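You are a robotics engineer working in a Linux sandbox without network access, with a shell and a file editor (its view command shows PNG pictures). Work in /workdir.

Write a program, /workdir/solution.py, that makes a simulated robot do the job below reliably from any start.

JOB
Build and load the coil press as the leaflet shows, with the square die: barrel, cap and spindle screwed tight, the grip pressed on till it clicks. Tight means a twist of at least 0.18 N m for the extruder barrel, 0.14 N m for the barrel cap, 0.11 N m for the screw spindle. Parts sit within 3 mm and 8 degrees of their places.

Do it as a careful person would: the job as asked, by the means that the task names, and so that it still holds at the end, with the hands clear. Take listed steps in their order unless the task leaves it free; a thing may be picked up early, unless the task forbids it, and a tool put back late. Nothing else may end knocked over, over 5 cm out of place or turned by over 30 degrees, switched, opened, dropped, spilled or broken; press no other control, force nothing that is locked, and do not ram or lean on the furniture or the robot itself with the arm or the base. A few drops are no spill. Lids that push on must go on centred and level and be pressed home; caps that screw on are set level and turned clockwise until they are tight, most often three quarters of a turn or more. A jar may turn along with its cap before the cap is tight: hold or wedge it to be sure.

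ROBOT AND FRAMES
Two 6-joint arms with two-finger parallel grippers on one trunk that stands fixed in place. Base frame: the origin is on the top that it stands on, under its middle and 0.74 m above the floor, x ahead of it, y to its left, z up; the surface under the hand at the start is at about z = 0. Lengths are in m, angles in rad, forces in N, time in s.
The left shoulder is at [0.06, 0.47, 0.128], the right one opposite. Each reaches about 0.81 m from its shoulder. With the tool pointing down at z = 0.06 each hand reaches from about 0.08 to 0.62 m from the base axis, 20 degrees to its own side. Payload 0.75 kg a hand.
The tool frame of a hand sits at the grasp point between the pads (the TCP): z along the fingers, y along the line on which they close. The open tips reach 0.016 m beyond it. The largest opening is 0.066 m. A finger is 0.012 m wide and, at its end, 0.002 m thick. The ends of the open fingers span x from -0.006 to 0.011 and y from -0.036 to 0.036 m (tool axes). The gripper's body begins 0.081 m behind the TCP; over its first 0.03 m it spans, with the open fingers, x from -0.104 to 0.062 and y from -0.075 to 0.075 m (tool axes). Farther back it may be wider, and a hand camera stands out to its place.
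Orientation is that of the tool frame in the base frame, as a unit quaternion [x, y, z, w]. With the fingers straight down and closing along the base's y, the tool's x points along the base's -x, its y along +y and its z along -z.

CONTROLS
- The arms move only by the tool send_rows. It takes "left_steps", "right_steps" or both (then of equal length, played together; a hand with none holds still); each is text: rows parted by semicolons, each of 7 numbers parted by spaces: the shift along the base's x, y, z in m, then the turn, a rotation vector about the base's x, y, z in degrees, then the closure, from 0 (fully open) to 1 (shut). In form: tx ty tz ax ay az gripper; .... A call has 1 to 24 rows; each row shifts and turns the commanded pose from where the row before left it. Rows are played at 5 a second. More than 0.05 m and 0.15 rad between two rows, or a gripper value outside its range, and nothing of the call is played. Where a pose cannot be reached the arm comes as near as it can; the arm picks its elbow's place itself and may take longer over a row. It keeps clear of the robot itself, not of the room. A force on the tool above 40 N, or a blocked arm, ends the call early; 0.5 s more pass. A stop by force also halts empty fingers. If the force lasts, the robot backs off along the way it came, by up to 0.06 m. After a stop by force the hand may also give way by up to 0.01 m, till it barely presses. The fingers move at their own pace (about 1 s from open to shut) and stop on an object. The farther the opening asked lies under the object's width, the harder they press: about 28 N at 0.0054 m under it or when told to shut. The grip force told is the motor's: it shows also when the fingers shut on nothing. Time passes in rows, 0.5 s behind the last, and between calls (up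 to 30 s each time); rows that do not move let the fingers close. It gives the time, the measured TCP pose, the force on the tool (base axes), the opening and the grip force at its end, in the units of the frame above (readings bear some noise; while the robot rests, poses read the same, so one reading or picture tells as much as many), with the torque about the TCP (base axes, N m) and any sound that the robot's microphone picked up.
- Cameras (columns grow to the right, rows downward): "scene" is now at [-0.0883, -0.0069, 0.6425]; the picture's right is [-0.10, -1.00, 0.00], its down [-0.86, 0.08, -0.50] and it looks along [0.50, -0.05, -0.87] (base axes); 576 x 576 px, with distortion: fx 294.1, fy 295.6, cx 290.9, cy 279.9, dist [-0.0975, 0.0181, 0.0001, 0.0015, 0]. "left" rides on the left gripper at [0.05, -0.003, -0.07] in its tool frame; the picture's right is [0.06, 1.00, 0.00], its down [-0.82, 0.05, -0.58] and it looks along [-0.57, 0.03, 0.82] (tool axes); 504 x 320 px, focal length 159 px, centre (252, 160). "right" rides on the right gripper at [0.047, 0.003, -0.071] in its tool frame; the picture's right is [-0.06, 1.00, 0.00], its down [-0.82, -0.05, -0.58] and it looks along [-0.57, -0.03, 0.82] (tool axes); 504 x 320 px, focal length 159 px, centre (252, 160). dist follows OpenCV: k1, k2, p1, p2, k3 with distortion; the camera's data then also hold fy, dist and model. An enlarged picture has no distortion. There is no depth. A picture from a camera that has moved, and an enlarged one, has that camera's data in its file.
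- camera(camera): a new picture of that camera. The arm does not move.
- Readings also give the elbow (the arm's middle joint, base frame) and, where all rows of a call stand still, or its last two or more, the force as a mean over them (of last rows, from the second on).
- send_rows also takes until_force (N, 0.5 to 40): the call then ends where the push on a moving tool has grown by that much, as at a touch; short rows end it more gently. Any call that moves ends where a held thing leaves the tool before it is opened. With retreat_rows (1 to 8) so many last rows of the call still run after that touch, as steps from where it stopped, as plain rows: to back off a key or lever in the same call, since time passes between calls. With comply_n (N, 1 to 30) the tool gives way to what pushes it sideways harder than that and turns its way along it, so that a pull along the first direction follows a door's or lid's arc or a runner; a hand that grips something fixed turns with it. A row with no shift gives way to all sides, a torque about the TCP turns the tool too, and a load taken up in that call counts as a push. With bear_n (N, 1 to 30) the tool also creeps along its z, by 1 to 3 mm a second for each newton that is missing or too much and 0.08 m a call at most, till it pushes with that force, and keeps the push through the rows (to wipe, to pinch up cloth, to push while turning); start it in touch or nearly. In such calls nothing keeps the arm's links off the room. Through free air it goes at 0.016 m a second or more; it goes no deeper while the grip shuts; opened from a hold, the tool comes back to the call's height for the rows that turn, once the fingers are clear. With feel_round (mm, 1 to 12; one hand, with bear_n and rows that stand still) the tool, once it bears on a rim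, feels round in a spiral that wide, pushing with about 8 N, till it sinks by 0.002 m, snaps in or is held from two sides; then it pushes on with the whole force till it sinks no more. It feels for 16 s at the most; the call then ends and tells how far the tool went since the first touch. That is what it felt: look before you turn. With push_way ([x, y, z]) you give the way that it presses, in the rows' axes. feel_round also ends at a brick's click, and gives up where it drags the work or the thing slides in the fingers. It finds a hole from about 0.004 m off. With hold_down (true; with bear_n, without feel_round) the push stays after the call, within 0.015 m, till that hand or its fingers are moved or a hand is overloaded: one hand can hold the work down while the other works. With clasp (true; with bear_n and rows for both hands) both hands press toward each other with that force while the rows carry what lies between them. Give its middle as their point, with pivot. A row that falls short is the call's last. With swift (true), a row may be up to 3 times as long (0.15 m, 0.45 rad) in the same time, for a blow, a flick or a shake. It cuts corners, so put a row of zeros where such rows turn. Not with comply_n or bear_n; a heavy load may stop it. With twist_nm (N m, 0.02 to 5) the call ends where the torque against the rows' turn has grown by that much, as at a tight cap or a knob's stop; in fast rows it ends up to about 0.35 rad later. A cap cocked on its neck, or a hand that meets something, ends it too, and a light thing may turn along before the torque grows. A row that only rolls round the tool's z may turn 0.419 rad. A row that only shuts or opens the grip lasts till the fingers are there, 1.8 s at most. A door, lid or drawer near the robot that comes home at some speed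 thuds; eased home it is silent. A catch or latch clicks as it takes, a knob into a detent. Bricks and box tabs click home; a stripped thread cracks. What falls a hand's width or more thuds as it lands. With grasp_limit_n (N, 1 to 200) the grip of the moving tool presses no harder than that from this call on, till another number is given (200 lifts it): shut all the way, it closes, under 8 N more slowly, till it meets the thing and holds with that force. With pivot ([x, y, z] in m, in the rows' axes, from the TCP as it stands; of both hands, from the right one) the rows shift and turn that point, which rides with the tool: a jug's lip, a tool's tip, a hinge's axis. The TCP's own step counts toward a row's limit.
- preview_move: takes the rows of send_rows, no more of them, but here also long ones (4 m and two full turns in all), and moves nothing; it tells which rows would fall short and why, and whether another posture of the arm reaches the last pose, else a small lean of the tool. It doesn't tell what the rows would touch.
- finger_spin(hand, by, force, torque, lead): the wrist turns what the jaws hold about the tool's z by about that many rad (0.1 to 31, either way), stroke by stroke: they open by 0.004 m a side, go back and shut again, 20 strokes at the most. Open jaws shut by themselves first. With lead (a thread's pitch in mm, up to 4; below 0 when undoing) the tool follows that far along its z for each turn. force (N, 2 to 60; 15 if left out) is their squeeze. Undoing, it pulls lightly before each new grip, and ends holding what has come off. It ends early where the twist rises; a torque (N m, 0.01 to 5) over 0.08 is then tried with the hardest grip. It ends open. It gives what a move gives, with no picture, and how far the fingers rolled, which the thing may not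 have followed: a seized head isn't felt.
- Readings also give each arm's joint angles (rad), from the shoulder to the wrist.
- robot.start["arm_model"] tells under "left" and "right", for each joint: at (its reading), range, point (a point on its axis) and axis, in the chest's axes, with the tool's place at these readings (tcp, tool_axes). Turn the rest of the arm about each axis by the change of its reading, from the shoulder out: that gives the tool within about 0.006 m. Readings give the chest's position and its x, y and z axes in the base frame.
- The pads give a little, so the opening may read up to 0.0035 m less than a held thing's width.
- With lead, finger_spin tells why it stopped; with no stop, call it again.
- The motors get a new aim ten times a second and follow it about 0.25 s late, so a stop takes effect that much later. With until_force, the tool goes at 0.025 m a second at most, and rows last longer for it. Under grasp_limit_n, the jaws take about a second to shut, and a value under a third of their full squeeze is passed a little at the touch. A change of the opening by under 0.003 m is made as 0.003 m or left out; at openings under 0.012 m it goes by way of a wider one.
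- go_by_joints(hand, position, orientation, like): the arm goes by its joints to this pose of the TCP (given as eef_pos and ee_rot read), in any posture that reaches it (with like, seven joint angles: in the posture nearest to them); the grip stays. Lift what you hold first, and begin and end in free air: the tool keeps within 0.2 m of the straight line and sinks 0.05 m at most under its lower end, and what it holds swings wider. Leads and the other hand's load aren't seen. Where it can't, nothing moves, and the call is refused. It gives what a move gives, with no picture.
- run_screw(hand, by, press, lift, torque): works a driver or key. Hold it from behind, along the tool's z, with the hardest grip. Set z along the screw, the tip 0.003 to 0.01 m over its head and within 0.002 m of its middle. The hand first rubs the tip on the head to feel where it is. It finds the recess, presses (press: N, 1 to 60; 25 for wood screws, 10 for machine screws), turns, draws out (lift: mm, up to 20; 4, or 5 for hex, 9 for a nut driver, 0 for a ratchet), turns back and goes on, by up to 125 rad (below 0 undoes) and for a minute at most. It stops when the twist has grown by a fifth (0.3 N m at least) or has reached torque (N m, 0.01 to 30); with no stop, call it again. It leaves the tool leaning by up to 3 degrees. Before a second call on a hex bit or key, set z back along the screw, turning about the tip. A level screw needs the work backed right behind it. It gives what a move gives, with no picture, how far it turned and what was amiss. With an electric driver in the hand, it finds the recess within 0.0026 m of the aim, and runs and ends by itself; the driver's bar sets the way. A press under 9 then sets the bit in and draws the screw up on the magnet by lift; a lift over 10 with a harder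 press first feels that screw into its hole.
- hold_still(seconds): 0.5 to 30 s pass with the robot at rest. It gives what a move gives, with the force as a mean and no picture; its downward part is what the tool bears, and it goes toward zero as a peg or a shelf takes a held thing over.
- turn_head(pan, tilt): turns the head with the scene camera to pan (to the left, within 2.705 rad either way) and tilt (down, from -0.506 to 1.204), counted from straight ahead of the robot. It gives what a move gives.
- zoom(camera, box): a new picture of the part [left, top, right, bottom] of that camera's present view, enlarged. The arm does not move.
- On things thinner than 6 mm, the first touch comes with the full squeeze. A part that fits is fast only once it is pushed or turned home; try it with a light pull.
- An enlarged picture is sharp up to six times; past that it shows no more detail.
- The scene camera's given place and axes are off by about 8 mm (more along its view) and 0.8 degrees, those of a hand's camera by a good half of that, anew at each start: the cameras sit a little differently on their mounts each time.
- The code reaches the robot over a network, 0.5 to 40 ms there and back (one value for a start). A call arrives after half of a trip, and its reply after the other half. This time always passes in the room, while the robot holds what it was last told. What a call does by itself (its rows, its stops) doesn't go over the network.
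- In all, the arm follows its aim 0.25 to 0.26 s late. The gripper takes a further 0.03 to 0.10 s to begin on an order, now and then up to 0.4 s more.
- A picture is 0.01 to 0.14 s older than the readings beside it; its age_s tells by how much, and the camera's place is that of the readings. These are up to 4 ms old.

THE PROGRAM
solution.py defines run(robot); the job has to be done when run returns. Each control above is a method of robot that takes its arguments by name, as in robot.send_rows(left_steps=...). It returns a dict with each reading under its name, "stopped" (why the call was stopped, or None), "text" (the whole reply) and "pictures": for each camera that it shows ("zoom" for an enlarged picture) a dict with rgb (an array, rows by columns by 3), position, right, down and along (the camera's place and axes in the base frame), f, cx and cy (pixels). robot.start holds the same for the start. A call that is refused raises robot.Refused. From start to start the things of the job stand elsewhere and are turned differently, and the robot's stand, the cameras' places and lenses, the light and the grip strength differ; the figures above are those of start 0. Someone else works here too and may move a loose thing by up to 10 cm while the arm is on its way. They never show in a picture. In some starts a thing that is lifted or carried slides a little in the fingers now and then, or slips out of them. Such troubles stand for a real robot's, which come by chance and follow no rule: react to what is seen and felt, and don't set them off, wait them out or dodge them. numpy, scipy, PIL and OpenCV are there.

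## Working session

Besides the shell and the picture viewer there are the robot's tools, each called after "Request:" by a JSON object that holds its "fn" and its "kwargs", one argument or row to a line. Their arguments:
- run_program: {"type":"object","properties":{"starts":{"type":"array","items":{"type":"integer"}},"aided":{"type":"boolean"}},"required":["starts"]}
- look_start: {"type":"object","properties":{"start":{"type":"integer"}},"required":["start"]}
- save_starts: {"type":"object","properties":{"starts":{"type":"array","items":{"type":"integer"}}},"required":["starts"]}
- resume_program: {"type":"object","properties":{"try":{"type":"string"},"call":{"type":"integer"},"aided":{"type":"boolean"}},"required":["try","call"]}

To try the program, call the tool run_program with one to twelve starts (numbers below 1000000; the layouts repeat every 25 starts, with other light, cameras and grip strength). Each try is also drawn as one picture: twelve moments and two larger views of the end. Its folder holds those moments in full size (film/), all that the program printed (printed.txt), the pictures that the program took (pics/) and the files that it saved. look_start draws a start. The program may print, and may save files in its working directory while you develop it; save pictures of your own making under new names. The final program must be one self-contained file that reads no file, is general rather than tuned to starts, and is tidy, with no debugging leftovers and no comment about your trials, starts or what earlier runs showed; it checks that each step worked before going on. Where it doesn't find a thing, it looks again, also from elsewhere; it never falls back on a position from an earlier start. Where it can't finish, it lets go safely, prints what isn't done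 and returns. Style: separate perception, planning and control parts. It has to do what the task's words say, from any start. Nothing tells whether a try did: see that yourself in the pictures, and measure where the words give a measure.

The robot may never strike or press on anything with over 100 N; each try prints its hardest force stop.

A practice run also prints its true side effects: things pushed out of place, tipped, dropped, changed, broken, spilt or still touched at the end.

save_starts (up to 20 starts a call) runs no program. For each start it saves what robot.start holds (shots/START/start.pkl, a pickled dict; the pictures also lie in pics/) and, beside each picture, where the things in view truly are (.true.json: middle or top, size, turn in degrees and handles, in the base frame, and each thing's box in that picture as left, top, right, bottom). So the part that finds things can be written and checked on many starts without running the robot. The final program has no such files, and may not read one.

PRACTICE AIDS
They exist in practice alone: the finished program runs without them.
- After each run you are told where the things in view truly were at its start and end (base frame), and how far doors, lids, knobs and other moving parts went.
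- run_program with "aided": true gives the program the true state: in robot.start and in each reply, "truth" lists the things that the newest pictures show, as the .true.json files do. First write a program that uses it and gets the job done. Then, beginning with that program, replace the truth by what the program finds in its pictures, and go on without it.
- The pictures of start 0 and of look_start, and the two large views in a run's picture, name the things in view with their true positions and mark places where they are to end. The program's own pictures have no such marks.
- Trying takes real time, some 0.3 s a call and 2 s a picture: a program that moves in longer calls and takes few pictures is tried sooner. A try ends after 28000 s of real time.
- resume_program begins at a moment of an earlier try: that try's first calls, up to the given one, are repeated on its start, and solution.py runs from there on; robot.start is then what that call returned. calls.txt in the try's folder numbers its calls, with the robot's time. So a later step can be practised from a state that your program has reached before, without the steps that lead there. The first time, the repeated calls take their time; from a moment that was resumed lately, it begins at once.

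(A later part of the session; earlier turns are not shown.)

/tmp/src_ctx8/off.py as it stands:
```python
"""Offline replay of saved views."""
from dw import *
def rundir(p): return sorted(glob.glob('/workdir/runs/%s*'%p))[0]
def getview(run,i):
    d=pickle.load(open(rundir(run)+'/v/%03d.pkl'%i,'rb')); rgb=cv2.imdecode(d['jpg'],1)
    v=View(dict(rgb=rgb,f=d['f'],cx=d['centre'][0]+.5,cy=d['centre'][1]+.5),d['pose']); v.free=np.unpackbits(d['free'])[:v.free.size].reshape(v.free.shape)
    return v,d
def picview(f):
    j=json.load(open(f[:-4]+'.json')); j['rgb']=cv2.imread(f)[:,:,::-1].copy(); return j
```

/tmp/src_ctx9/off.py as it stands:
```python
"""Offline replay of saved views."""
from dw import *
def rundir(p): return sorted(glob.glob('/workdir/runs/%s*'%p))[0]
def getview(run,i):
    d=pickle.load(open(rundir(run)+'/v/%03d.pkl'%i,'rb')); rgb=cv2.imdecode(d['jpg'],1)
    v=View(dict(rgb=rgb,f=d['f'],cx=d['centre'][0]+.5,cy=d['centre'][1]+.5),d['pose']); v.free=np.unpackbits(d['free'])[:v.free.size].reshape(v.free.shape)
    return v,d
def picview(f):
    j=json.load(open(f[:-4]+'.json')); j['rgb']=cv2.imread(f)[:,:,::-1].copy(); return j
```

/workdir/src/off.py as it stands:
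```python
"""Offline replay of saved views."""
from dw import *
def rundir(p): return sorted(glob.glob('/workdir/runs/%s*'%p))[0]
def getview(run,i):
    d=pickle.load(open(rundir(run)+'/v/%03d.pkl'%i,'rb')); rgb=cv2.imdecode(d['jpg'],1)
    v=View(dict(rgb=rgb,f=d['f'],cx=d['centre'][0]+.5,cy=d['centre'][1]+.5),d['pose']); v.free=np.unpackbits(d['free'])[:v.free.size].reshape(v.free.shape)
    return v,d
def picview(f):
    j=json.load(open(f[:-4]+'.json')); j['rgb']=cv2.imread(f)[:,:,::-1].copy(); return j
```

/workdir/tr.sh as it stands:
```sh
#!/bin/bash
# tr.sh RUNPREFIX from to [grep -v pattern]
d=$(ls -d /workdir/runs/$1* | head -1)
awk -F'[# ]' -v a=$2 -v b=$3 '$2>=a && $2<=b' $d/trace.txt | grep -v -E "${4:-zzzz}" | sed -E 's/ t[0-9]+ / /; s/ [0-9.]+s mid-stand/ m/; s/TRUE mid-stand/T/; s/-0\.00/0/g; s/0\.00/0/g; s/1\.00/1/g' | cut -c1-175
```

```bash
cd /workdir && cat src/p4_control.py; grep -E ">>" runs/053_start167/trace.txt | cut -c1-120 | head -80
```

```text
# ======================================================================================
# Control
# ======================================================================================

FULL_OPENING = 0.066
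STIFFNESS = np.array([43, 140, 200, 78, 37, 10.4])      # of the joints, N m per rad


class Link:
    """Passes calls to the robot and keeps the newest readings."""

    def __init__(self, robot):
        self.robot, self.now = robot, robot.start

    def __call__(self, control, **arguments):
        try:
            reply = getattr(self.robot, control)(**arguments)
        except self.robot.Refused as refusal:
            raise Trouble(f"the robot refused: {refusal}") from refusal
        if "left_eef_pos" in reply:
            self.now = reply
        return reply


class Arm:
    """One arm with its camera. Its poses are corrected for the joints' zero errors."""

    def __init__(self, link, hand):
        self.link, self.hand = link, hand
        self.chain = Chain(link.now, hand)
        self.offsets = np.zeros(6)      # true joint angles minus their readings
        self.shift = np.zeros(3)        # from the frame of its readings to the working frame
        self.slack = np.zeros(6)        # where each command stands in its dead band
        self.closure = 0.0
        self.parked = False
        self.lens = link.now["pictures"][hand]
        given = self.read_pose.inv @ camera_pose(self.lens)
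        self.mount, self.mount_fit = find_mount(View(self.lens, given), self.opening)
        self.part, self.held = None, None       # what it holds, and where in the tool frame

    def read(self, name):
        return self.link.now[f"{self.hand}_{name}"]

    @property
    def read_pose(self):
        return Pose(Rotation.from_quat(self.read("ee_rot")).as_matrix(), self.read("eef_pos"))

    @property
    def q(self):
        return self.chain.inverse(self.read_pose.shifted(self.shift)) + self.offsets

    @property
    def pose(self):
        return self.chain.forward(self.q)

    @property
    def eye(self):
        return self.pose(self.mount.p)

    @property
    def opening(self):
        return self.read("opening")

    @property
    def load(self):
        """The pose of what it holds."""
        return self.pose @ self.held

    def rebase(self, shift):
        self.shift = self.shift + shift
        self.chain.shoulder = self.chain.shoulder + shift

    def spheres(self):
        load = self.held(self.part.shape.hull) if self.part else ()
        return hand_spheres(self.opening, load)

    def carrying(self, target, tool):
        """The tool pose nearest to a given one that puts the load's foot and axis on a target."""
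        load = tool @ self.held
        R = turn_onto(load.axis, target.axis)
        if self.part is DIE:
            R = rot_z(wrap(target.yaw - Pose(R @ load.R).yaw, np.pi / 2)) @ R
        return tool.turned(R, load.p).shifted(target.p - load.p)

    def send(self, steps, **options):
        """Play rows of shift and turn; returns why they were stopped, if they were."""
        for first in range(0, len(steps), 24):
            rows = [" ".join(f"{v:.6f}" for v in (*step[:3], *np.degrees(step[3:]), self.closure))
                    for step in steps[first:first + 24]]
            reply = self.link("send_rows", **{f"{self.hand}_steps": ";".join(rows)}, **options)
            if reply["stopped"]:
                self.relax()
                return reply["stopped"]
        return None

    def relax(self):
        """Note that the robot has put the command onto the measured pose."""
        droop, play = self.chain.dead_band(self.q)
        self.slack = np.clip(-droop, -play, play)

    def follow(self, path, force=None, rest=1, **options):
        """Go through joint postures, one a row, taking up the dead bands on the way.

        With a force, the tool is taken to be in touch, and bears on the work that hard.
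        """
        start = last = self.q
        droop, play = self.chain.dead_band(start)
        aims, side = [start + droop + self.slack], np.clip(self.slack / play, -1, 1)
        for q in path:
            droop, play = self.chain.dead_band(q)
            moving = np.abs(q - last) > 0.25 * np.sqrt(play * 0.002)
            side, last = np.where(moving, np.sign(q - last), side), np.where(moving, q, last)
            bend = 0 if force is None else force @ self.chain.jacobian(q, PINCH)[:3] / STIFFNESS
            aims.append(last + droop + side * play + bend)
        poses = [self.chain.forward(aim - self.offsets) for aim in aims]
        steps = []
        for a, b in zip(poses, poses[1:]):
            step = np.r_[b.p - a.p, rotvec(b.R @ a.R.T)]
            count = 1 + int(max(norm(step[:3]) / 0.048, norm(step[3:]) / 0.145))
            steps += [step / count] * count
        stopped = self.send(steps + [np.zeros(6)] * rest, **options)
        if not stopped:
            self.slack = aims[-1] - droop - self.q
        if not stopped and force is None:
            moved = (np.abs(self.q - start) > 0.004) & (np.abs(side) == 1)
            self.slack = np.where(moved, side * play, np.clip(self.slack, -play, play))
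        return stopped

    def line(self, goal, step=0.012, **options):
        """Go straight to a pose, by about step a row."""
        start = self.pose
        span = max(norm(goal.p - start.p), 0.15 * norm(rotvec(goal.R @ start.R.T)))
        count = 1 + int(span / step)
        path = [self.chain.inverse(start.toward(goal, (i + 1) / count)) for i in range(count)]
        return self.follow(path, **options)

    def swing(self, start, centre, angle, sink=0.0, **options):
        """Turn from a pose about the vertical through a point, sinking by so much."""
        shares = np.linspace(0, 1, 2 + int(abs(angle) / 0.125))[1:]
        poses = [start.turned(rot_z(s * angle), centre).shifted(-s * sink * Z) for s in shares]
        return self.follow([self.chain.inverse(pose) for pose in poses], **options)

    def settle(self, goal, point=PINCH, aside=0.0005, height=0.0015, tilt=0.02, tries=8):
        """Correct until a point of the tool frame is in its place within these tolerances.

        Joints that would have to cross their dead band first are spared where others will do.
        """
        weights, stalled = 1 / np.array([aside, aside, height, tilt, tilt, tilt]), []
        for _ in range(tries):
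            q, pose, play = self.q, self.pose, self.chain.dead_band(self.q)[1]
            miss = weights * np.r_[goal(point) - pose(point), rotvec(goal.R @ pose.R.T)]
            slopes = weights[:, None] * self.chain.jacobian(q, point)

            def correction(free):
                used = slopes * free
                damping = np.diag(0.02 * (slopes ** 2).sum(0))
                step = np.linalg.solve(used.T @ used + damping, used.T @ miss)
                doubt = 0.12 * (np.abs(np.sign(step) * play - self.slack) + np.abs(step) + play / 4)
                return norm(np.r_[slopes @ step - miss, (slopes * doubt * free).ravel()]), step

            _, step = min(map(correction, product((0, 1), repeat=6)), key=lambda c: c[0])
            if norm(miss) < 1 or not step.any() or self.follow([q + step]):
                break
            if norm(slopes @ (self.q - q)) > 0.25 * norm(slopes @ step):
                stalled = []
            elif np.abs(sum(stalled := [*stalled, step])).max() > 0.012:    # something is in the way
                self.slack = self.slack + sum(stalled)
                break

    def travel(self, postures):
        """Go by the joints through some postures, easing in and out."""
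        corners = np.array([self.q, *postures])
        marks = np.r_[0, np.cumsum([joint_span(a, b) + 1e-9 for a, b in zip(corners, corners[1:])])]
        share = np.linspace(0, 1, 3 + int(marks[-1] / 0.08))[1:]
        along = marks[-1] * (share - 0.12 * np.sin(2 * np.pi * share))
        return self.follow(np.column_stack([np.interp(along, marks, q) for q in corners.T]))

    def open(self, width=FULL_OPENING):
        gripping = self.closure == 1
        self.closure = float(np.clip(1 - width / FULL_OPENING, 0, 1))
        self.send([np.zeros(6)])
        if gripping:
            self.relax()
        self.part = self.held = None

    def shut(self, squeeze):
        self.closure = 1.0
        self.send([np.zeros(6)], grasp_limit_n=squeeze)

    def bear_down(self):
        """Press straight down ever harder, then ease off; returns whether something clicked."""
        goal = self.pose.shifted(-0.002 * Z)
        for force in (10, 18, 24, 29, 34):
            stopped = self.line(goal, force=-force * Z, rest=3)
            clicked = any(sound in self.link.now["text"] for sound in ("snap", "click"))
            if clicked or stopped:
                break
        self.line(self.pose, force=0 * Z)
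        return clicked

    def outlook(self, tool):
        """The geometry of the hand's whole view at a tool pose."""
        return View(self.lens, tool @ self.mount)

    def mask(self, view, tool, load=True):
        """Hide the fingers in a view, and what they hold."""
        for side in (1, -1):
            view.hide(tool(finger_points(self.opening, side)), 2)
        if load and self.part:
            view.hide_body(self.part.shape, tool @ self.held)
        return view

    def look(self, points=None, margin=0.0, load=True):
        """A new view from the hand, enlarged on some points."""
        view = take_view(self.link, self.hand, self.outlook(self.pose), points, margin)
        return self.mask(view, self.pose, load)


def take_view(link, camera, whole, points, margin):
    """A new picture of a camera whose whole view is given, enlarged to show some points."""
    share, centre = 1.0, whole.size / 2
    if points is not None:
        pixels = whole.project(points)
        extent = np.ptp(pixels, axis=0) + 2 * margin / max(whole.pixel_size(points.mean(0)), 1e-4)
        share = np.clip((extent / whole.size).max(), 1 / 5.5, 1)
        centre = (pixels.min(0) + pixels.max(0)) / 2
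    half = whole.size * share / 2
    centre = np.clip(centre, half, whole.size - half)
    box = [float(v) for v in (*(centre - half), *(centre + half))]
    return View(link("zoom", camera=camera, box=box)["pictures"]["zoom"], whole.pose)
#94 t250 >> The sealing ring stayed on the rim.
#112 t275 >> The sealing ring stayed on the rim.
#129 t299 >> The sealing ring stayed on the rim.
#142 t318 >> The sealing ring stayed on the rim.
#160 t343 >> The sealing ring stayed on the rim.
#169 t360 >> Trouble: the sealing ring would not go in.
#201 t404 >> The sealing ring stayed on the rim.
#220 t439 >> The sealing ring is in place.
#245 t477 >> The square die is in place.
#253 t500 >> Trouble: the extruder barrel does not lie as it was seen.
#270 t566 >> Trouble: the extruder barrel does not lie as it was seen.
#290 t640 >> Trouble: the extruder barrel does not lie as it was seen.
#407 t890 >> The extruder barrel is down and turns no more under a twist of 0.23 N m.
#409 t894 >> The extruder barrel is in place.
#444 t964 >> The terracotta clay plug is in place.
#501 t1086 >> The white clay plug is in place.
#561 t1204 >> The extruder piston is in place.
#594 t1285 >> Trouble: the barrel cap does not lie as it was seen.
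#705 t1530 >> The barrel cap is down and turns no more under a twist of 0.18 N m.
#707 t1533 >> The barrel cap is in place.
#781 t1729 >> Trouble: no grasp of the screw spindle reaches the press.
#849 t1914 >> Trouble: no grasp of the screw spindle reaches the press.
#917 t2112 >> Trouble: no grasp of the screw spindle reaches the press.
#988 t2318 >> Trouble: no grasp of the screw spindle reaches the press.
#1058 t2519 >> Trouble: no grasp of the screw spindle reaches the press.
#1128 t2718 >> Trouble: no grasp of the screw spindle reaches the press.
#1197 t2927 >> Trouble: no grasp of the screw spindle reaches the press.
#1265 t3118 >> Trouble: no grasp of the screw spindle reaches the press.
#1337 t3322 >> Trouble: no grasp of the screw spindle reaches the press.
#1409 t3531 >> Trouble: no grasp of the screw spindle reaches the press.
#1409 t3531 >> Stopped: the screw spindle could not be built in. Not built in: screw spindle, black hand grip.
```

```bash
cd /workdir && ./tr.sh 053_start167 707 790 "place " | cut -c1-150 | head -60; ls runs/053_start167 | head -30; cat exp/o3.py
```

```text
#707 >> The barrel cap is in place.
#707 checkpoint 7 call 707
#707 ===== screw spindle wall 1567
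#707   delivery l cost 4.3 0.3s
#707   delivery r cost inf 0.1s
#713  c125 l crew spindle [477.0 189.8 21.0](0.11 0.99 0.09) e0.56 c0.99 s0.59 d [-0.3 -1.7 -0.1] m [25.3 372.5 11.9] T [18.0 373.0 12.0] y-27 t81
#714  c126 l wooden block [438.6 202.1 8.7](0.05 -0.03 1) e0.74 c0.58 s0.35 d [1.3 -0.2 -3.3] 0.2s
#714   delivery l cost 4.3 0.1s
#714   ferry left 11.9 s cost 4.7
#714 PICK l screw spindle cost 4.7 lean 90 tool [ 0.01  0.09 -1.  ] -> [403.0 68.3 25.7](0.50 0.87 0)
#717  c127 l crew spindle [477.1 189.8 19.5](0.11 0.99 0.10) e0.59 c1 s0.61 d [0.1 -0.1 -1.0] m [25.4 372.5 11.0] T [18.0 373.0 12.0] y-27 t81
#720 shut 200 op 27.0 F 33
#722  c128 l crew spindle [478.3 192.9 60.0](0.11 0.98 0.15) e0.55 c1 s0.55 d [-0.1 4.2 0.6] m [26.4 375.5 53.1] T [19.0 372.0 54.0] y-27 t81
#722 held [57.2 -0.2 12.8](-1 0.01 -0.04) op 0.027
#722 picked held [57.2 -0.2 12.8](-1 0.01 -0.04) op 0.027
#722 LAY l screw spindle [403.0 68.3 25.7](0.50 0.87 0)
#724  c129 l crew spindle [403.7 68.0 64.4](0.50 0.87 0.04) e0.61 c1 s0.59 d [-2.0 -3.5 -0.5] m [-32.9 245.9 53.3] T [-37.0 246.0 54.0] y-37 t87
#724 held [61.3 -0.3 13.1](-1 0.01 -0.04) op 0.027
#728   delivery l cost 4.4 0.2s
#728   delivery r cost inf 0.1s
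#731  c130 l crew spindle [402.3 69.8 19.3](0.50 0.85 0.14) e0.74 c0.99 s0.69 d [-0.7 -0.6 -0.7] m [-34.1 247.2 12.2] T [-39.0 245.0 12.0] y-50 t81
#731   delivery l cost 4.3 0.2s
#731   ferry left 15.7 s cost 4.8
#731 PICK l screw spindle cost 4.8 lean 77 tool [-0.04 -0.07 -1.  ] -> [403.0 68.3 25.7](0.50 0.87 0)
#734  c131 l crew spindle [402.6 68.4 18.5](0.50 0.85 0.19) e0.65 c1 s0.63 d [0.0 -1.6 1.0] m [-34.1 245.6 13.3] T [-39.0 245.0 12.0] y-50 t81
#737 shut 200 op 27.0 F 33
#739  c132 l crew spindle [402.3 69.6 56.9](0.50 0.85 0.17) e0.63 c1 s0.62 d [-0.4 -0.0 -1.1] m [-34.4 246.9 51.0] T [-39.0 246.0 51.0] y-50 t81
#739 held [60.8 -0.2 25.8](-0.98 0 -0.21) op 0.027
#739 picked held [60.8 -0.2 25.8](-0.98 0 -0.21) op 0.027
#739 LAY l screw spindle [403.0 68.3 25.7](0.50 0.87 0)
#741  c133 l crew spindle [403.5 67.9 64.4](0.50 0.87 -0.02) e0.62 c1 s0.61 d [-0.0 -0.0 -0.1] m [-33.2 245.9 50.9] T [-38.0 245.0 51.0] y-24 t92
#741 held [60.9 -0.1 25.7](-0.98 0 -0.20) op 0.027
#745   delivery l cost 4.4 0.2s
#745   delivery r cost inf 0.1s
#748  c134 l crew spindle [400.3 66.1 19.2](0.51 0.85 0.14) e0.74 c0.99 s0.70 d [-1.6 -1.4 -2.1] m [-36.1 243.5 12.0] T [-40.0 241.0 12.0] y-50 t81
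#748   delivery l cost 4.3 0.2s
#748   ferry left 16.8 s cost 4.8
#748 PICK l screw spindle cost 4.8 lean 77 tool [-0.04 -0.07 -1.  ] -> [403.0 68.3 25.7](0.50 0.87 0)
#751  c135 l crew spindle [400.5 64.7 18.5](0.50 0.85 0.18) e0.65 c1 s0.64 d [-0.0 -1.5 0.9] m [-36.1 242.0 12.9] T [-40.0 241.0 12.0] y-50 t81
#754 shut 200 op 27.0 F 33
#756  c136 l crew spindle [402.3 64.2 58.6](0.48 0.87 0.13) e0.62 c1 s0.62 d [-0.4 -0.1 -2.1] m [-35.1 242.2 51.2] T [-40.0 241.0 52.0] y-50 t81
#756 held [61.2 -1.0 24.5](-0.98 0.02 -0.18) op 0.027
#756 picked held [61.2 -1.0 24.5](-0.98 0.02 -0.18) op 0.027
#756 LAY l screw spindle [403.0 68.3 25.7](0.50 0.87 0)
#758  c137 l crew spindle [404.9 68.6 64.6](0.49 0.87 -0.01) e0.63 c1 s0.61 d [0.2 0.2 1.0] m [-32.2 246.9 51.7] T [-37.0 246.0 52.0] y-26 t91
#758 held [60.9 -1.0 25.0](-0.98 0.02 -0.22) op 0.027
#762   delivery l cost 4.4 0.2s
#762   delivery r cost inf 0.1s
#765  c138 l crew spindle [400.4 67.1 19.4](0.51 0.85 0.14) e0.72 c0.99 s0.66 d [-1.1 -1.5 -1.9] m [-36.0 244.4 12.3] T [-41.0 242.0 12.0] y-51 t81
#765   delivery l cost 4.3 0.2s
#765   ferry left 15.3 s cost 4.8
#765 PICK l screw spindle cost 4.8 lean 77 tool [-0.04 -0.07 -1.  ] -> [403.0 68.3 25.7](0.50 0.87 0)
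#768  c139 l crew spindle [400.2 65.7 18.8](0.50 0.85 0.17) e0.66 c1 s0.63 d [-0.6 -1.4 0.6] m [-36.5 243.0 12.9] T [-41.0 242.0 12.0] y-51 t81
#773 shut 200 op 27.0 F 32
#775  c140 l crew spindle [398.8 66.5 55.5](0.50 0.85 0.17) e0.66 c1 s0.65 d [0.5 -0.5 -1.0] m [-37.9 243.8 49.5] T [-42.0 243.0 50.0] y-49 t81
#775 held [61.6 0.4 26.2](-0.98 -0.01 -0.22) op 0.027
#775 picked held [61.6 0.4 26.2](-0.98 -0.01 -0.22) op 0.027
#775 LAY l screw spindle [403.0 68.3 25.7](0.50 0.87 0)
#777  c141 l crew spindle [402.6 68.1 63.8](0.51 0.86 0) e0.65 c1 s0.63 d [-0.0 -0.0 0.0] m [-33.7 245.9 51.2] T [-39.0 245.0 51.0] y-28 t91
#777 held [61.6 0.3 26.3](-0.98 0 -0.22) op 0.027
c
calls.txt
ck_0.pkl
ck_1.pkl
ck_2.pkl
ck_3.pkl
ck_4.pkl
ck_5.pkl
ck_6.pkl
ck_7.pkl
ck_setup.pkl
film
film.png
log.pkl
pics
printed.txt
solution.py
survey18.jpg
survey262.jpg
survey278.jpg
survey299.jpg
survey603.jpg
trace.txt
v
import sys; sys.path.insert(0,'/workdir/src')
from off import *
from dw import _f
w=pickle.load(open(rundir('050_start135')+'/ck_setup.pkl','rb')); fix(w); L,R=w.arms
for a in w.arms: a.chain.shoulder=np.array([.06,.47*np.sign(a.chain.shoulder[1]),.128])
S.quiet=True
def world(s):
    f=glob.glob('/workdir/shots/%d/pics/*scene*.true.json'%s)[0]
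    t=json.load(open(f)); t=t['things'] if isinstance(t,dict) else t
    d={x['name']:x for x in t}; W=World(); w.world=W; W.places[MAST]=Pose()
    def P(n,z=None):
        x=d[n]; c=np.array(x.get('centre') or x['top']); return Pose(rot_z(np.radians(x['yaw'])),[*c[:2],z])
    flip=s in(8,13)
    W.places[BOARD]=Pose(rot_z(np.pi/2),(0.19,-.025,0) if flip else (.51,-.075,0))
    if 'coil press leaflet' in d: W.places[LEAFLET]=P('coil press leaflet',0)
    W.places[STAND]=P('extruder stand',.012)
    for p in CHARGE+[CAP,GRIP]:
        if p.name in d: q=P(p.name,0); W.places[p]=q.shifted(W.floor(q.p)*Z)
    for p in (ROUND_DIE,STRAP_DIE):
        if p.name in d: W.places[p]=P(p.name,.018)
    cov=np.zeros((260,375),np.uint8)
    for x in t:
        if 'corners' in x:
            c=np.array(x['corners']+x['own_corners'])[:,:2]; px=(np.array(AREA[1])-c)/.0032
            cv2.fillConvexPoly(cov,cv2.convexHull(px[:,::-1].astype(np.int32)),1)
    if cov.any(): W.places[Part('cloths',None,Heap(cov,.0032))]=Pose(rot_z(np.pi),[*AREA[1],0])
    return W,d
def test(W,p):
    t0=time.time()
    c=[Planner(W,a).delivery(p,W.places[p]).cost for a in w.arms]
    a=w.by_nearness(W.places[p].p)[0]
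    fc=_f(W,p,a,w.builder,c[a is R]+.5).cost if min(c)>2.1 else 0
    return '%.1f/%.1f%s'%(*c,' F%.1f'%fc if fc else '')+(' %.0fs'%(time.time()-t0) if time.time()-t0>10 else '')
if __name__=='__main__':
  for s in map(int,sys.argv[1:]):
    W,d=world(s); st=W.places[STAND]; out=[]
    for p in CHARGE+[CAP,SPINDLE,GRIP]:
        W.built=ORDER[:ORDER.index(p)]; W.move_press(st)
        if p is SPINDLE and p.name in d:
            r=[]
            for az in around(3,s):
                m=np.array(d[p.name]['centre']); ax=unit(heading(az)+.16*Z); Q=Pose(turn_onto(Z,ax),m-ax*.039)
                Q=Q.shifted((W.floor(m)-Q(p.shape.hull)[:,2].min())*Z); W.places[p]=Q; r.append(test(W,p))
            out.append('spi '+', '.join(r))
        elif p in W.places: out.append('%s %s'%(p.name.split()[-1][:3],test(W,p)))
    print(s,' | '.join(out).replace('inf','-'),flush=True)
```

```bash
cd /workdir && grep -n -E "checkpoint|>>" runs/053_start179/trace.txt | cut -c1-110 | head -40; grep -E "delivery|ferry|PICK|LAY" runs/053_start179/trace.txt | grep -A22 -m1 "PICK . screw" | cut -c1-130; echo; grep -E "delivery|ferry|PICK|LAY|>>" runs/053_start190/trace.txt | grep -B3 -A40 -m1 "PICK . extruder barrel" | cut -c1-130
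```

```text
35:#60 t189 checkpoint setup call 60
36:#60 t189 checkpoint 0 call 60
65:#93 t248 >> The sealing ring is in place.
66:#93 t248 checkpoint 1 call 93
92:#117 t284 >> The square die stayed on the rim.
99:#125 t299 >> Trouble: the square die sat awry in the fingers.
111:#136 t321 >> Trouble: stopped in row 11 (right hand): the held thing left the tool; the commanded pose is 
112:#137 t322 >> Trouble: the square die slipped out of the fingers.
154:#172 t407 >> The square die is in place.
155:#172 t407 checkpoint 2 call 172
228:#314 t686 >> The extruder barrel is down and turns no more under a twist of 0.23 N m.
229:#316 t690 >> The extruder barrel is in place.
230:#316 t690 checkpoint 3 call 316
256:#345 t744 >> The terracotta clay plug is in place.
257:#345 t744 checkpoint 4 call 345
302:#411 t869 >> The white clay plug is in place.
303:#411 t869 checkpoint 5 call 411
349:#470 t986 >> The extruder piston is in place.
350:#470 t986 checkpoint 6 call 470
377:#507 t1070 >> Trouble: stopped in row 9 (right hand): the held thing left the tool; the commanded pose is 
378:#508 t1072 >> Trouble: the barrel cap slipped out of the fingers.
455:#653 t1331 >> The barrel cap is down and turns no more under a twist of 0.18 N m.
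456:#655 t1334 >> The barrel cap is in place.
457:#655 t1334 checkpoint 7 call 655
515:#729 t1524 >> Trouble: no grasp of the screw spindle reaches the press.
572:#800 t1694 >> Trouble: no grasp of the screw spindle reaches the press.
629:#869 t1854 >> Trouble: no grasp of the screw spindle reaches the press.
686:#946 t2030 >> Trouble: no grasp of the screw spindle reaches the press.
710:#977 t2113 >> Trouble: the screw spindle slipped out of the fingers.
784:#1062 t2326 >> Trouble: no grasp of the screw spindle reaches the press.
808:#1095 t2410 >> Trouble: the screw spindle slipped out of the fingers.
882:#1173 t2612 >> Trouble: no grasp of the screw spindle reaches the press.
892:#1184 t2646 >> Trouble: the screw spindle slipped out of the fingers.
966:#1268 t2853 >> Trouble: no grasp of the screw spindle reaches the press.
967:#1268 t2853 >> Stopped: the screw spindle could not be built in. Not built in: screw spindle, black hand g
#661 t1352 PICK l screw spindle cost 3.5 lean 90 tool [ 0.13  0.01 -0.99] -> [407.9 85.6 25.7](0.50 0.87 0.00)
#669 t1374 LAY l screw spindle [407.9 85.6 25.7](0.50 0.87 0.00)
#675 t1388   delivery l cost 3.3 0.3s
#675 t1388   delivery r cost inf 0.1s
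#678 t1394   delivery l cost 3.2 0.2s
#678 t1394   ferry left 11.9 s cost 3.7
#678 t1394 PICK l screw spindle cost 3.7 lean 90 tool [ 0.07  0.12 -0.99] -> [427.4 80.4 25.7](0.00 1.00 0.00)
#687 t1422 LAY l screw spindle [427.4 80.4 25.7](0.00 1.00 0.00)
#693 t1434   delivery l cost 3.3 0.2s
#693 t1434   delivery r cost inf 0.1s
#697 t1443   delivery l cost 3.2 0.3s
#697 t1443   ferry left 11.0 s cost 3.6
#697 t1443 PICK l screw spindle cost 3.6 lean 90 tool [-0.    0.11 -0.99] -> [407.9 85.6 25.7](0.50 0.87 0.00)
#706 t1471 LAY l screw spindle [407.9 85.6 25.7](0.50 0.87 0.00)
#712 t1483   delivery l cost 3.3 0.2s
#712 t1483   delivery r cost inf 0.1s
#715 t1490   delivery l cost 3.2 0.2s
#715 t1490   ferry left 9.0 s cost 3.6
#715 t1490 PICK l screw spindle cost 3.6 lean 90 tool [ 0.07  0.11 -0.99] -> [407.9 85.6 25.7](0.50 0.87 0.00)
#723 t1513 LAY l screw spindle [407.9 85.6 25.7](0.50 0.87 0.00)
#729 t1524   delivery l cost 3.3 0.2s
#729 t1524   delivery r cost inf 0.1s
#732 t1531   delivery l cost 3.2 0.2s

#170 t414   delivery r cost inf 0.1s
#176 t430   delivery r cost inf 0.2s
#176 t430   ferry right 3.4 s cost 2.7
#176 t430 PICK r extruder barrel cost 2.7 lean 75 tool [ 0.07 -0.16 -0.98] -> [440.0 -157.9 38.8](0.00 1.00 0.00)
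#185 t449 LAY r extruder barrel [440.0 -157.9 38.8](0.00 1.00 0.00)
#192 t465   delivery l cost 2.3 0.4s
#192 t465   delivery r cost inf 0.1s
#195 t470   delivery r cost inf 0.1s
#195 t470   ferry right 3.0 s cost 2.7
#195 t470 PICK r extruder barrel cost 2.7 lean 75 tool [ 0.    0.19 -0.98] -> [440.0 -157.9 38.8](0.00 1.00 0.00)
#206 t489 LAY r extruder barrel [440.0 -157.9 38.8](0.00 1.00 0.00)
#212 t498   delivery l cost 2.3 0.5s
#212 t498   delivery r cost inf 0.1s
#215 t503   delivery r cost inf 0.1s
#215 t503   ferry right 4.0 s cost 2.7
#215 t503 PICK r extruder barrel cost 2.7 lean 75 tool [ 0.    0.18 -0.98] -> [440.0 -157.9 38.8](0.00 1.00 0.00)
#226 t522 LAY r extruder barrel [440.0 -157.9 38.8](0.00 1.00 0.00)
#232 t531   delivery l cost 2.3 0.4s
#232 t531   delivery r cost inf 0.1s
#235 t536   delivery r cost inf 0.1s
#235 t536   ferry right 3.0 s cost 2.7
#235 t536 PICK r extruder barrel cost 2.7 lean 75 tool [ 0.    0.17 -0.99] -> [440.0 -157.9 38.8](0.00 1.00 0.00)
#243 t551 LAY r extruder barrel [440.0 -157.9 38.8](0.00 1.00 0.00)
#249 t560 >> Trouble: no grasp of the extruder barrel reaches the press.
#249 t560   delivery l cost 2.3 0.4s
#249 t560   delivery r cost inf 0.1s
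#252 t565   delivery r cost inf 0.1s
#252 t565   ferry right 3.2 s cost 2.7
#252 t565 PICK r extruder barrel cost 2.7 lean 75 tool [ 0.    0.18 -0.98] -> [440.0 -157.9 38.8](0.00 1.00 0.00)
#265 t585 LAY r extruder barrel [440.0 -157.9 38.8](0.00 1.00 0.00)
#271 t595   delivery l cost 2.3 0.4s
#271 t595   delivery r cost inf 0.1s
#274 t600   delivery r cost inf 0.1s
#274 t600   ferry right 2.8 s cost 2.7
#274 t600 PICK r extruder barrel cost 2.7 lean 75 tool [ 0.    0.19 -0.98] -> [440.0 -157.9 38.8](0.00 1.00 0.00)
#282 t615 LAY r extruder barrel [440.0 -157.9 38.8](0.00 1.00 0.00)
#288 t625   delivery l cost 2.3 0.5s
#288 t625   delivery r cost inf 0.1s
#291 t630   delivery r cost inf 0.1s
#291 t630   ferry right 3.3 s cost 2.7
#291 t630 PICK r extruder barrel cost 2.7 lean 75 tool [ 0.    0.19 -0.98] -> [440.0 -157.9 38.8](0.00 1.00 0.00)
#299 t646 LAY r extruder barrel [440.0 -157.9 38.8](0.00 1.00 0.00)
#305 t655   delivery l cost 2.3 0.6s
#305 t655   delivery r cost inf 0.1s
```

```bash
cd /workdir && cat src/off.py exp/o6.py; sed -n '/^def locate/,/^def scan/p' src/p2_vision.py; grep -n "CLOSE\b\|UPRIGHT\|STANDING\|^FREE" src/p2_vision.py
```

```text
"""Offline replay of saved views."""
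from dw import *
def rundir(p): return sorted(glob.glob('/workdir/runs/%s*'%p))[0]
def getview(run,i):
    d=pickle.load(open(rundir(run)+'/v/%03d.pkl'%i,'rb')); rgb=cv2.imdecode(d['jpg'],1)
    v=View(dict(rgb=rgb,f=d['f'],cx=d['centre'][0]+.5,cy=d['centre'][1]+.5),d['pose']); v.free=np.unpackbits(d['free'])[:v.free.size].reshape(v.free.shape)
    return v,d
def picview(f):
    j=json.load(open(f[:-4]+'.json')); j['rgb']=cv2.imread(f)[:,:,::-1].copy(); return j
import sys,re,glob,collections
# score of the last on-press sighting before each "is in place"
R=collections.defaultdict(list)
for d in sorted(glob.glob('/workdir/runs/0*')):
    if d.split('/')[-1][:3] not in sys.argv[1:]: continue
    T=open(d+'/trace.txt').read().split('\n'); last=None
    for l in T:
        m=re.search(r' c\d+ . (.*) \[.* e([\d.]+) c([\d.]+) s([\d.]+) ',l)
        if m and 'stand' not in m[1]: last=m
        m=re.search(r'>> The (.*) is in place',l)
        if m: R[m[1]].append('%.0f/%.0f'%(100*float(last[2]),100*float(last[4])))
for k,v in R.items(): print(k,*v)
def locate(view, shape, colour, guesses, radius, doubt=FREE, keep=4):
    """The best sighting of a shape within radius of any of the guessed poses."""
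    middle = shape.hull.mean(0)
    if radius > 0:
        slid = sorted((slide_to_match(view, shape, colour, guess, radius) for guess in guesses),
                      key=lambda match: -match[0])
        guesses = [pose for _, pose in slid[:keep]]
    wide = float(np.clip(0.0016 / view.pixel_size(guesses[0](middle)), 2.5, 7))

    def refine(pose, prior, first):
        spreads = np.geomspace(first, 1.3, 3 + int(first))
        return judge(view, shape, colour, fit_edges(view, shape, pose, spreads, prior, doubt)), prior

    best, prior = max((refine(pose, pose, wide) for pose in guesses), key=lambda s: s[0].score)
    # A fit may stop short in distance, and that of a long shape in its direction: start again.
    shares = [share for share in (-0.08, -0.045, -0.02, 0, 0.02, 0.045, 0.08)
              if abs(share) * norm(best.pose(middle) - view.pose.p) < 2 * doubt[2]]
    restarts = [product(shares, [0], [0])]
    if np.ptp(shape.hull[:, 2]) > 0.075 and doubt[3] > 0.1:
        restarts = [product([0], [0], (-0.13, -0.08, -0.04, 0.04, 0.08, 0.13)),
                    product(shares, (-0.16, -0.08, 0, 0.08, 0.16), [0])]
    for changes in restarts:
        first, centre = best.pose, best.pose(middle)
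        sight = centre - view.pose.p
        for share, tilt, roll in changes:
            turn = rot(tilt * unit(np.cross(first.axis, sight)) + roll * unit(sight))
            start = first.turned(turn, centre).shifted(share * sight)
            if radius > 0 or doubt is RESTING:
                _, start = slide_to_match(view, shape, None, start, 0.005)
            best = max(best, refine(start, prior, max(wide / 2, 2))[0], key=lambda s: s.score)
    return best


def peaks(view, colour, size, count):
    """Pixels amid the patches, so many pixels wide, that have most of a colour and of edges."""
    size = int(np.clip(size, 5, 150))
    tint = shrunk(view.likeness(colour) * view.free, 2)
    busy = np.max(view.oriented_edges(2), axis=0) * shrunk(view.free, 2)
    worth = cv2.blur(tint, (size // 3 + 1,) * 2) * cv2.blur(busy, (size // 2 + 3,) * 2)
    found = []
    for _ in range(count):
        _, _, _, pixel = cv2.minMaxLoc(worth)
        found.append(2 * np.array(pixel))
        cv2.circle(worth, pixel, int(0.45 * size), 0, -1)
    return found


def scan(view, part, floor):
22:FREE = np.array([0.02, 0.02, 0.02, 0.2, 0.2, 0.2])
23:CLOSE = np.array([0.004, 0.004, 0.004, 0.2, 0.2, 0.2])
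25:STANDING = np.array([0.02, 0.02, 0.02, 0.03, 0.03, 0.2])
26:UPRIGHT = np.array([0.02, 0.02, 0.02, 0.005, 0.005, 0.2])
391:    return max((locate(fine, BOARD.shape, None, [pose], 0.005, UPRIGHT) for pose in fits),
443:    for patch in patches(cv2.morphologyEx(odd, cv2.MORPH_CLOSE, np.ones((15, 15))), 4500):
444:        closed = cv2.morphologyEx(patch.astype(np.uint8), cv2.MORPH_CLOSE, np.ones((45, 45)))
```

```bash
cd /workdir && sed -n '1,/^def locate/p' src/p2_vision.py
```

```text
# ======================================================================================
# Perception
# ======================================================================================

# Mean and spread of log(R/G), log(G/B) and log brightness over the picture's median.
COLOURS = {
    "brass": ((0.39, 1.10, 0.0), (0.14, 0.33, 3.0)),
    "red": ((1.05, 0.30, 0.0), (0.22, 0.17, 3.0)),
    "clay": ((0.78, 0.55, 0.0), (0.12, 0.14, 3.0)),
    "blue": ((-0.30, -0.45, 0.0), (0.25, 0.28, 3.0)),
    "green": ((-0.08, 0.28, -0.5), (0.09, 0.13, 0.8)),
    "white": ((0.12, 0.23, 0.45), (0.06, 0.08, 0.45)),
    "steel": ((0.18, 0.27, 0.0), (0.2, 0.22, 3.0)),
    "black": ((0.17, 0.2, -1.4), (0.2, 0.25, 0.45)),
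    "wood": ((0.52, 0.68, 0.0), (0.09, 0.14, 3.0)),
}
TABLE_HUE = np.float32([0.21, 0.32])

# How far a fit may stray from its guess: along the frame's axes, and about them.
FREE = np.array([0.02, 0.02, 0.02, 0.2, 0.2, 0.2])
CLOSE = np.array([0.004, 0.004, 0.004, 0.2, 0.2, 0.2])
RESTING = np.array([0.02, 0.02, 0.004, 0.2, 0.2, 0.2])
STANDING = np.array([0.02, 0.02, 0.02, 0.03, 0.03, 0.2])
UPRIGHT = np.array([0.02, 0.02, 0.02, 0.005, 0.005, 0.2])
LEVEL = np.array([0.02, 0.02, 0.02, 0.0015, 0.0015, 0.2])
FLAT = np.array([0.05, 0.05, 0.002, 0.005, 0.005, 0.2])


class View:
    """An undistorted picture and the pose of its camera in the working frame."""

    def __init__(self, picture, pose=None):
        self.rgb = picture["rgb"]
        self.f = picture["f"]
        self.centre = np.array([picture["cx"], picture["cy"]]) - 0.5
        self.pose = pose or camera_pose(picture)
        self.size = np.array(self.rgb.shape[1::-1])
        self.free = np.ones(self.rgb.shape[:2], np.uint8)
        self._maps = {}

    def project(self, points):
        local = (np.asarray(points) - self.pose.p) @ self.pose.R
        return self.f * local[..., :2] / np.maximum(local[..., 2:], 1e-3) + self.centre

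    @property
    def matrix(self):
        return np.array([[self.f, 0, self.centre[0]], [0, self.f, self.centre[1]], [0, 0, 1]])

    def ray(self, pixel):
        return self.pose.R @ np.append((np.asarray(pixel) - self.centre) / self.f, 1)

    def on_level(self, pixel, height):
        ray = self.ray(pixel)
        return self.pose.p + ray * (height - self.pose.p[2]) / ray[2]

    def pixel_size(self, point):
        return float((point - self.pose.p) @ self.pose.axis) / self.f

    def hide(self, points, margin=4):
        """Ignore from now on what lies behind the convex body that the points span."""
        hull = cv2.convexHull(np.clip(self.project(points), -9000, 9000).astype(np.int32))
        cv2.fillConvexPoly(self.free, hull, 0)
        cv2.polylines(self.free, [hull], True, 0, 2 * margin)
        self._maps = {}

    def hide_body(self, shape, pose, margin=4):
        for z0, z1, _, outer in shape.tubes:
            self.hide(pose([outer * heading(a) + z * Z for a in around(16) for z in (z0, z1)]), margin)
        for box in shape.boxes:
            self.hide(pose(list(product(*box.T))), margin)

    def hide_mask(self, mask, margin=4):
        self.free[cv2.dilate(mask, np.ones((2 * margin + 1,) * 2)) > 0] = 0
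        self._maps = {}

    def shows(self, pixels):
        within = ((pixels > 3) & (pixels < self.size - 4)).all(-1)
        x, y = np.clip(np.round(pixels).astype(int), 0, self.size - 1).T
        return within & (self.free[y, x] > 0)

    @cached_property
    def tone(self):
        return cv2.GaussianBlur(np.log(self.rgb.astype(np.float32) + 25), (0, 0), 1.0)

    @cached_property
    def chroma(self):
        level = np.log(cv2.GaussianBlur(self.rgb.astype(np.float32), (0, 0), 1.2) + 4)
        red, green, blue = cv2.split(level)
        light = np.maximum(green - np.percentile(green[::4, ::4], 60), -1.4)
        return np.dstack([red - green, green - blue, light]).astype(np.float32)

    def likeness(self, colour):
        """How well each pixel fits one of the COLOURS, from 0 to 1."""
        if colour not in self._maps:
            mean, spread = np.float32(COLOURS[colour])
            off = (((self.chroma - mean) / spread) ** 2).sum(2)
            self._maps[colour] = 1 / (1 + (off / 3) ** 2)
        return self._maps[colour]

    def oriented_edges(self, shrink):
        """Edge evidence for eight directions of the normal, in a picture shrunk so often."""
        if shrink not in self._maps:
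            small = shrunk(self.tone, shrink)
            gx, gy = cv2.Sobel(small, -1, 1, 0) / 8, cv2.Sobel(small, -1, 0, 1) / 8
            xx, yy, xy = (gx * gx).sum(2), (gy * gy).sum(2), (gx * gy).sum(2)
            hidden = shrunk(self.free.astype(np.float32), shrink) < 0.99
            maps = []
            for twice in around(8):
                along = (xx - yy) * np.cos(twice) + 2 * xy * np.sin(twice)
                evidence = np.float32(np.maximum(along, 0) ** 2 / (xx + yy + 0.03 ** 2) ** 2)
                evidence = cv2.blur(cv2.dilate(evidence, np.ones((2, 2))), (2, 2), anchor=(0, 0))
                maps.append(np.where(hidden, np.float32(0.3), evidence))
            self._maps[shrink] = maps
        return self._maps[shrink]

    def nearest_edges(self, pixels, normals, spread):
        """For each pixel, the offset along its normal to the best edge, and its strength."""
        steps = np.arange(-int(2.5 * spread) - 3, int(2.5 * spread) + 4)
        across = normals[:, ::-1] * [1, -1]
        grid = (pixels[:, None, None] + normals[:, None, None] * steps[:, None, None]
                + across[:, None, None] * np.array([-2, 0, 2])[:, None])
        grid = grid.reshape(len(pixels), -1, 2).astype(np.float32)
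        tones = cv2.remap(self.tone, grid, None, cv2.INTER_LINEAR, None, cv2.BORDER_REPLICATE)
        tones = tones.reshape(len(pixels), -1, 3, 3).mean(2)
        slope = np.linalg.norm(tones[:, 2:] - tones[:, :-2], axis=2) / 2
        before, here, after = slope[:, :-2], slope[:, 1:-1], slope[:, 2:]
        strength = ((here >= before) & (here > after)) * here ** 2 / (here ** 2 + 0.025 ** 2)
        best = (strength * np.exp(-0.5 * (steps[2:-2] / spread) ** 2)).argmax(1)
        pick = np.arange(len(pixels)), best
        bend = np.minimum(before[pick] - 2 * here[pick] + after[pick], -1e-9)
        offsets = steps[2:-2][best] + np.clip(0.5 * (before[pick] - after[pick]) / bend, -1, 1)
        return offsets, strength[pick] * self.shows(pixels + normals * offsets[:, None])


def camera_pose(picture):
    axes = np.column_stack([picture["right"], picture["down"], picture["along"]])
    return Pose(Rotation.from_matrix(axes).as_matrix(), picture["position"])


def overhead(views, low, high, grain=0.0008):
    """Views from one place, joined to a view straight down on the table from low to high."""
    eye = views[0].pose.p
    columns, rows = np.round((np.subtract(high, low) / grain)[::-1]).astype(int)
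    cy, cx = (np.array(high) - eye[:2]) / grain
    whole = View({"rgb": np.zeros((rows, columns, 3), np.uint8), "f": eye[2] / grain,
                  "cx": cx, "cy": cy}, Pose(np.column_stack([-Y, -X, -Z]), eye))
    whole.free[:] = 0
    for view in sorted(views, key=lambda view: view.f):
        rgb = cv2.GaussianBlur(view.rgb, (0, 0), max(0.4 * view.f / whole.f, 0.3))
        warp = whole.matrix @ whole.pose.R.T @ view.pose.R @ np.linalg.inv(view.matrix)
        inside = cv2.warpPerspective(np.pad(view.free[3:-3, 3:-3], 3), warp, (columns, rows)) > 0
        whole.rgb[inside] = cv2.warpPerspective(rgb, warp, (columns, rows))[inside]
        whole.free[inside] = 1
    whole.chroma[..., :2] += TABLE_HUE - np.median(whole.chroma[whole.free > 0][::9, :2], axis=0)
    return whole


def shrunk(image, times):
    rows, columns = image.shape[0] // times, image.shape[1] // times
    return cv2.resize(image[:rows * times, :columns * times], (columns, rows),
                      interpolation=cv2.INTER_AREA)


@dataclass
class Sighting:
    pose: Pose
    edges: float = 0.0      # share of the expected edges that the picture bears out
    colour: float = 0.0     # share of the body that has the expected colour
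    all_round: float = 0.0  # like edges, but low if one side of the body is hidden or lacking

    @property
    def score(self):
        return self.all_round * (0.3 + 0.7 * self.colour)

    @property
    def sure(self):
        """Whether a sighting from close by can be trusted."""
        return self.score > 0.4 and self.edges + self.score > 0.92


def sectors(pixels, normals):
    """Masks that part edge pixels by their direction from the middle and by the way they run."""
    ways = pixels - (pixels.min(0) + pixels.max(0)) / 2
    along = np.linalg.eigh(np.cov(ways.T))[1][:, 1]
    axes = np.column_stack([along, along[::-1] * [1, -1]])
    ways = ways @ axes / (np.abs(ways @ axes).max(0) + 1e-9)
    sector = np.round(np.arctan2(ways[:, 1], ways[:, 0]) / np.pi * 4) % 8
    sector += 8 * (np.abs(normals @ along) > 0.6)
    return [sector == value for value in np.unique(sector)]


def all_round(means, masks):
    """A mean of sectors' means that the weakest pull down."""
    weights = [min(mask.sum(), 10) for mask in masks]
    return np.exp(np.average(np.log(np.add(means, 0.15)), axis=0, weights=weights)) - 0.15


def edges_in_picture(view, shape, pose, spacing, ribs_below=0.0):
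    """The shape's visible edge points, about spacing pixels apart: place, pixel and normal."""
    size = view.pixel_size(pose(shape.hull.mean(0)))
    points, tangents = shape.edges(pose.inv(view.pose.p), max(spacing * size, 0.0005),
                                   size < ribs_below)
    points = pose(points)
    pixels = view.project(points)
    along = view.project(points + 1e-4 * tangents @ pose.R.T) - pixels
    along /= np.linalg.norm(along, axis=1, keepdims=True) + 1e-12
    return points, pixels, along[:, ::-1] * [1, -1]


def slide_to_match(view, shape, colour, pose, radius):
    """Shift a pose across the line of sight, by radius at most, to where it fits best."""
    middle = pose(shape.hull.mean(0))
    size = view.pixel_size(middle)
    shrink = int(np.clip(round(0.0008 / size), 1, 4))
    reach = int(min(radius / (size * shrink), 110)) + 1
    _, pixels, normals = edges_in_picture(view, shape, pose, 4 * shrink, 0.001)
    maps = view.oriented_edges(shrink)
    bins = np.round(np.arctan2(normals[:, 1], normals[:, 0]) / np.pi * 8).astype(int) % 8

    def gather(layers, places, outside):
        total = np.full((2 * reach + 1,) * 2, outside * len(places), np.float32)
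        for layer, (x, y) in zip(layers, np.round((places + 0.5) / shrink - 0.5).astype(int)):
            patch = layer[max(y - reach, 0):max(y + reach + 1, 0),
                          max(x - reach, 0):max(x + reach + 1, 0)]
            top, left = max(reach - y, 0), max(reach - x, 0)
            total[top:top + patch.shape[0], left:left + patch.shape[1]] += patch - outside
        return total / max(len(places), 1)

    masks = sectors(pixels, normals)
    score = all_round([gather([maps[b] for b in bins[mask]], pixels[mask], 0.15) for mask in masks],
                      masks)
    if colour:
        tint = shrunk(np.where(view.free, view.likeness(colour), np.float32(0.4)), shrink)
        core = view.project(pose(shape.core))
        score *= 0.3 + 0.7 * gather([tint] * len(core), core, 0.2)
    row, column = np.unravel_index(score.argmax(), score.shape)
    pixel = view.project(middle) + shrink * np.array([column - reach, row - reach])
    shift = view.pose.p + view.ray(pixel) * size * view.f - middle
    return float(score.max()), pose.shifted(shift)


def fit_edges(view, shape, pose, spreads, prior, doubt):
    """Refine a pose until the shape's edges lie on the picture's, held loosely to a prior."""
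    middle = shape.hull.mean(0)
    for spread in spreads:
        points, pixels, normals = edges_in_picture(view, shape, pose, 4, 0.00055 * (spread < 3))
        if view.shows(pixels).sum() < 8:
            break
        offsets, weights = view.nearest_edges(pixels, normals, spread)
        weights = weights * view.shows(pixels)
        local = (points - view.pose.p) @ view.pose.R
        depth = local[:, 2:]
        slope = np.hstack([normals, -(normals * local[:, :2]).sum(1, keepdims=True) / depth])
        slope = slope * view.f / depth @ view.pose.R.T
        centre = pose(middle)
        jacobian = np.hstack([slope, np.cross(points - centre, slope)])
        pull = 2 * spread ** 2 / doubt ** 2
        wanted = np.r_[prior(middle) - centre, rotvec(prior.R @ pose.R.T)]
        step = np.zeros(6)
        for _ in range(4):
            trust = weights / (1 + ((offsets - jacobian @ step) / (0.5 * spread)) ** 2)
            step = np.linalg.solve(jacobian.T * trust @ jacobian + np.diag(pull),
                                   jacobian.T @ (trust * offsets) + pull * wanted)
        pose = pose.turned(rot(step[3:]), centre).shifted(step[:3])
    return pose


def judge(view, shape, colour, pose):
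    _, pixels, normals = edges_in_picture(view, shape, pose, 3, 0.001)
    shown = view.shows(pixels)
    if shown.sum() < 8:
        return Sighting(pose)
    offsets, strength = view.nearest_edges(pixels[shown], normals[shown], 1.5)
    tint = 1.0
    if colour:
        core = view.project(pose(shape.core))
        x, y = np.round(core[view.shows(core)]).astype(int).T
        tint = float(view.likeness(colour)[y, x].mean()) if len(x) else 0.5
    support, masks = np.full(len(pixels), 0.25), sectors(pixels, normals)
    support[shown] = strength * np.exp(-0.5 * offsets ** 2)
    return Sighting(pose, float(support[shown].mean()), tint,
                    float(all_round([support[mask].mean() for mask in masks], masks)))


def locate(view, shape, colour, guesses, radius, doubt=FREE, keep=4):
```

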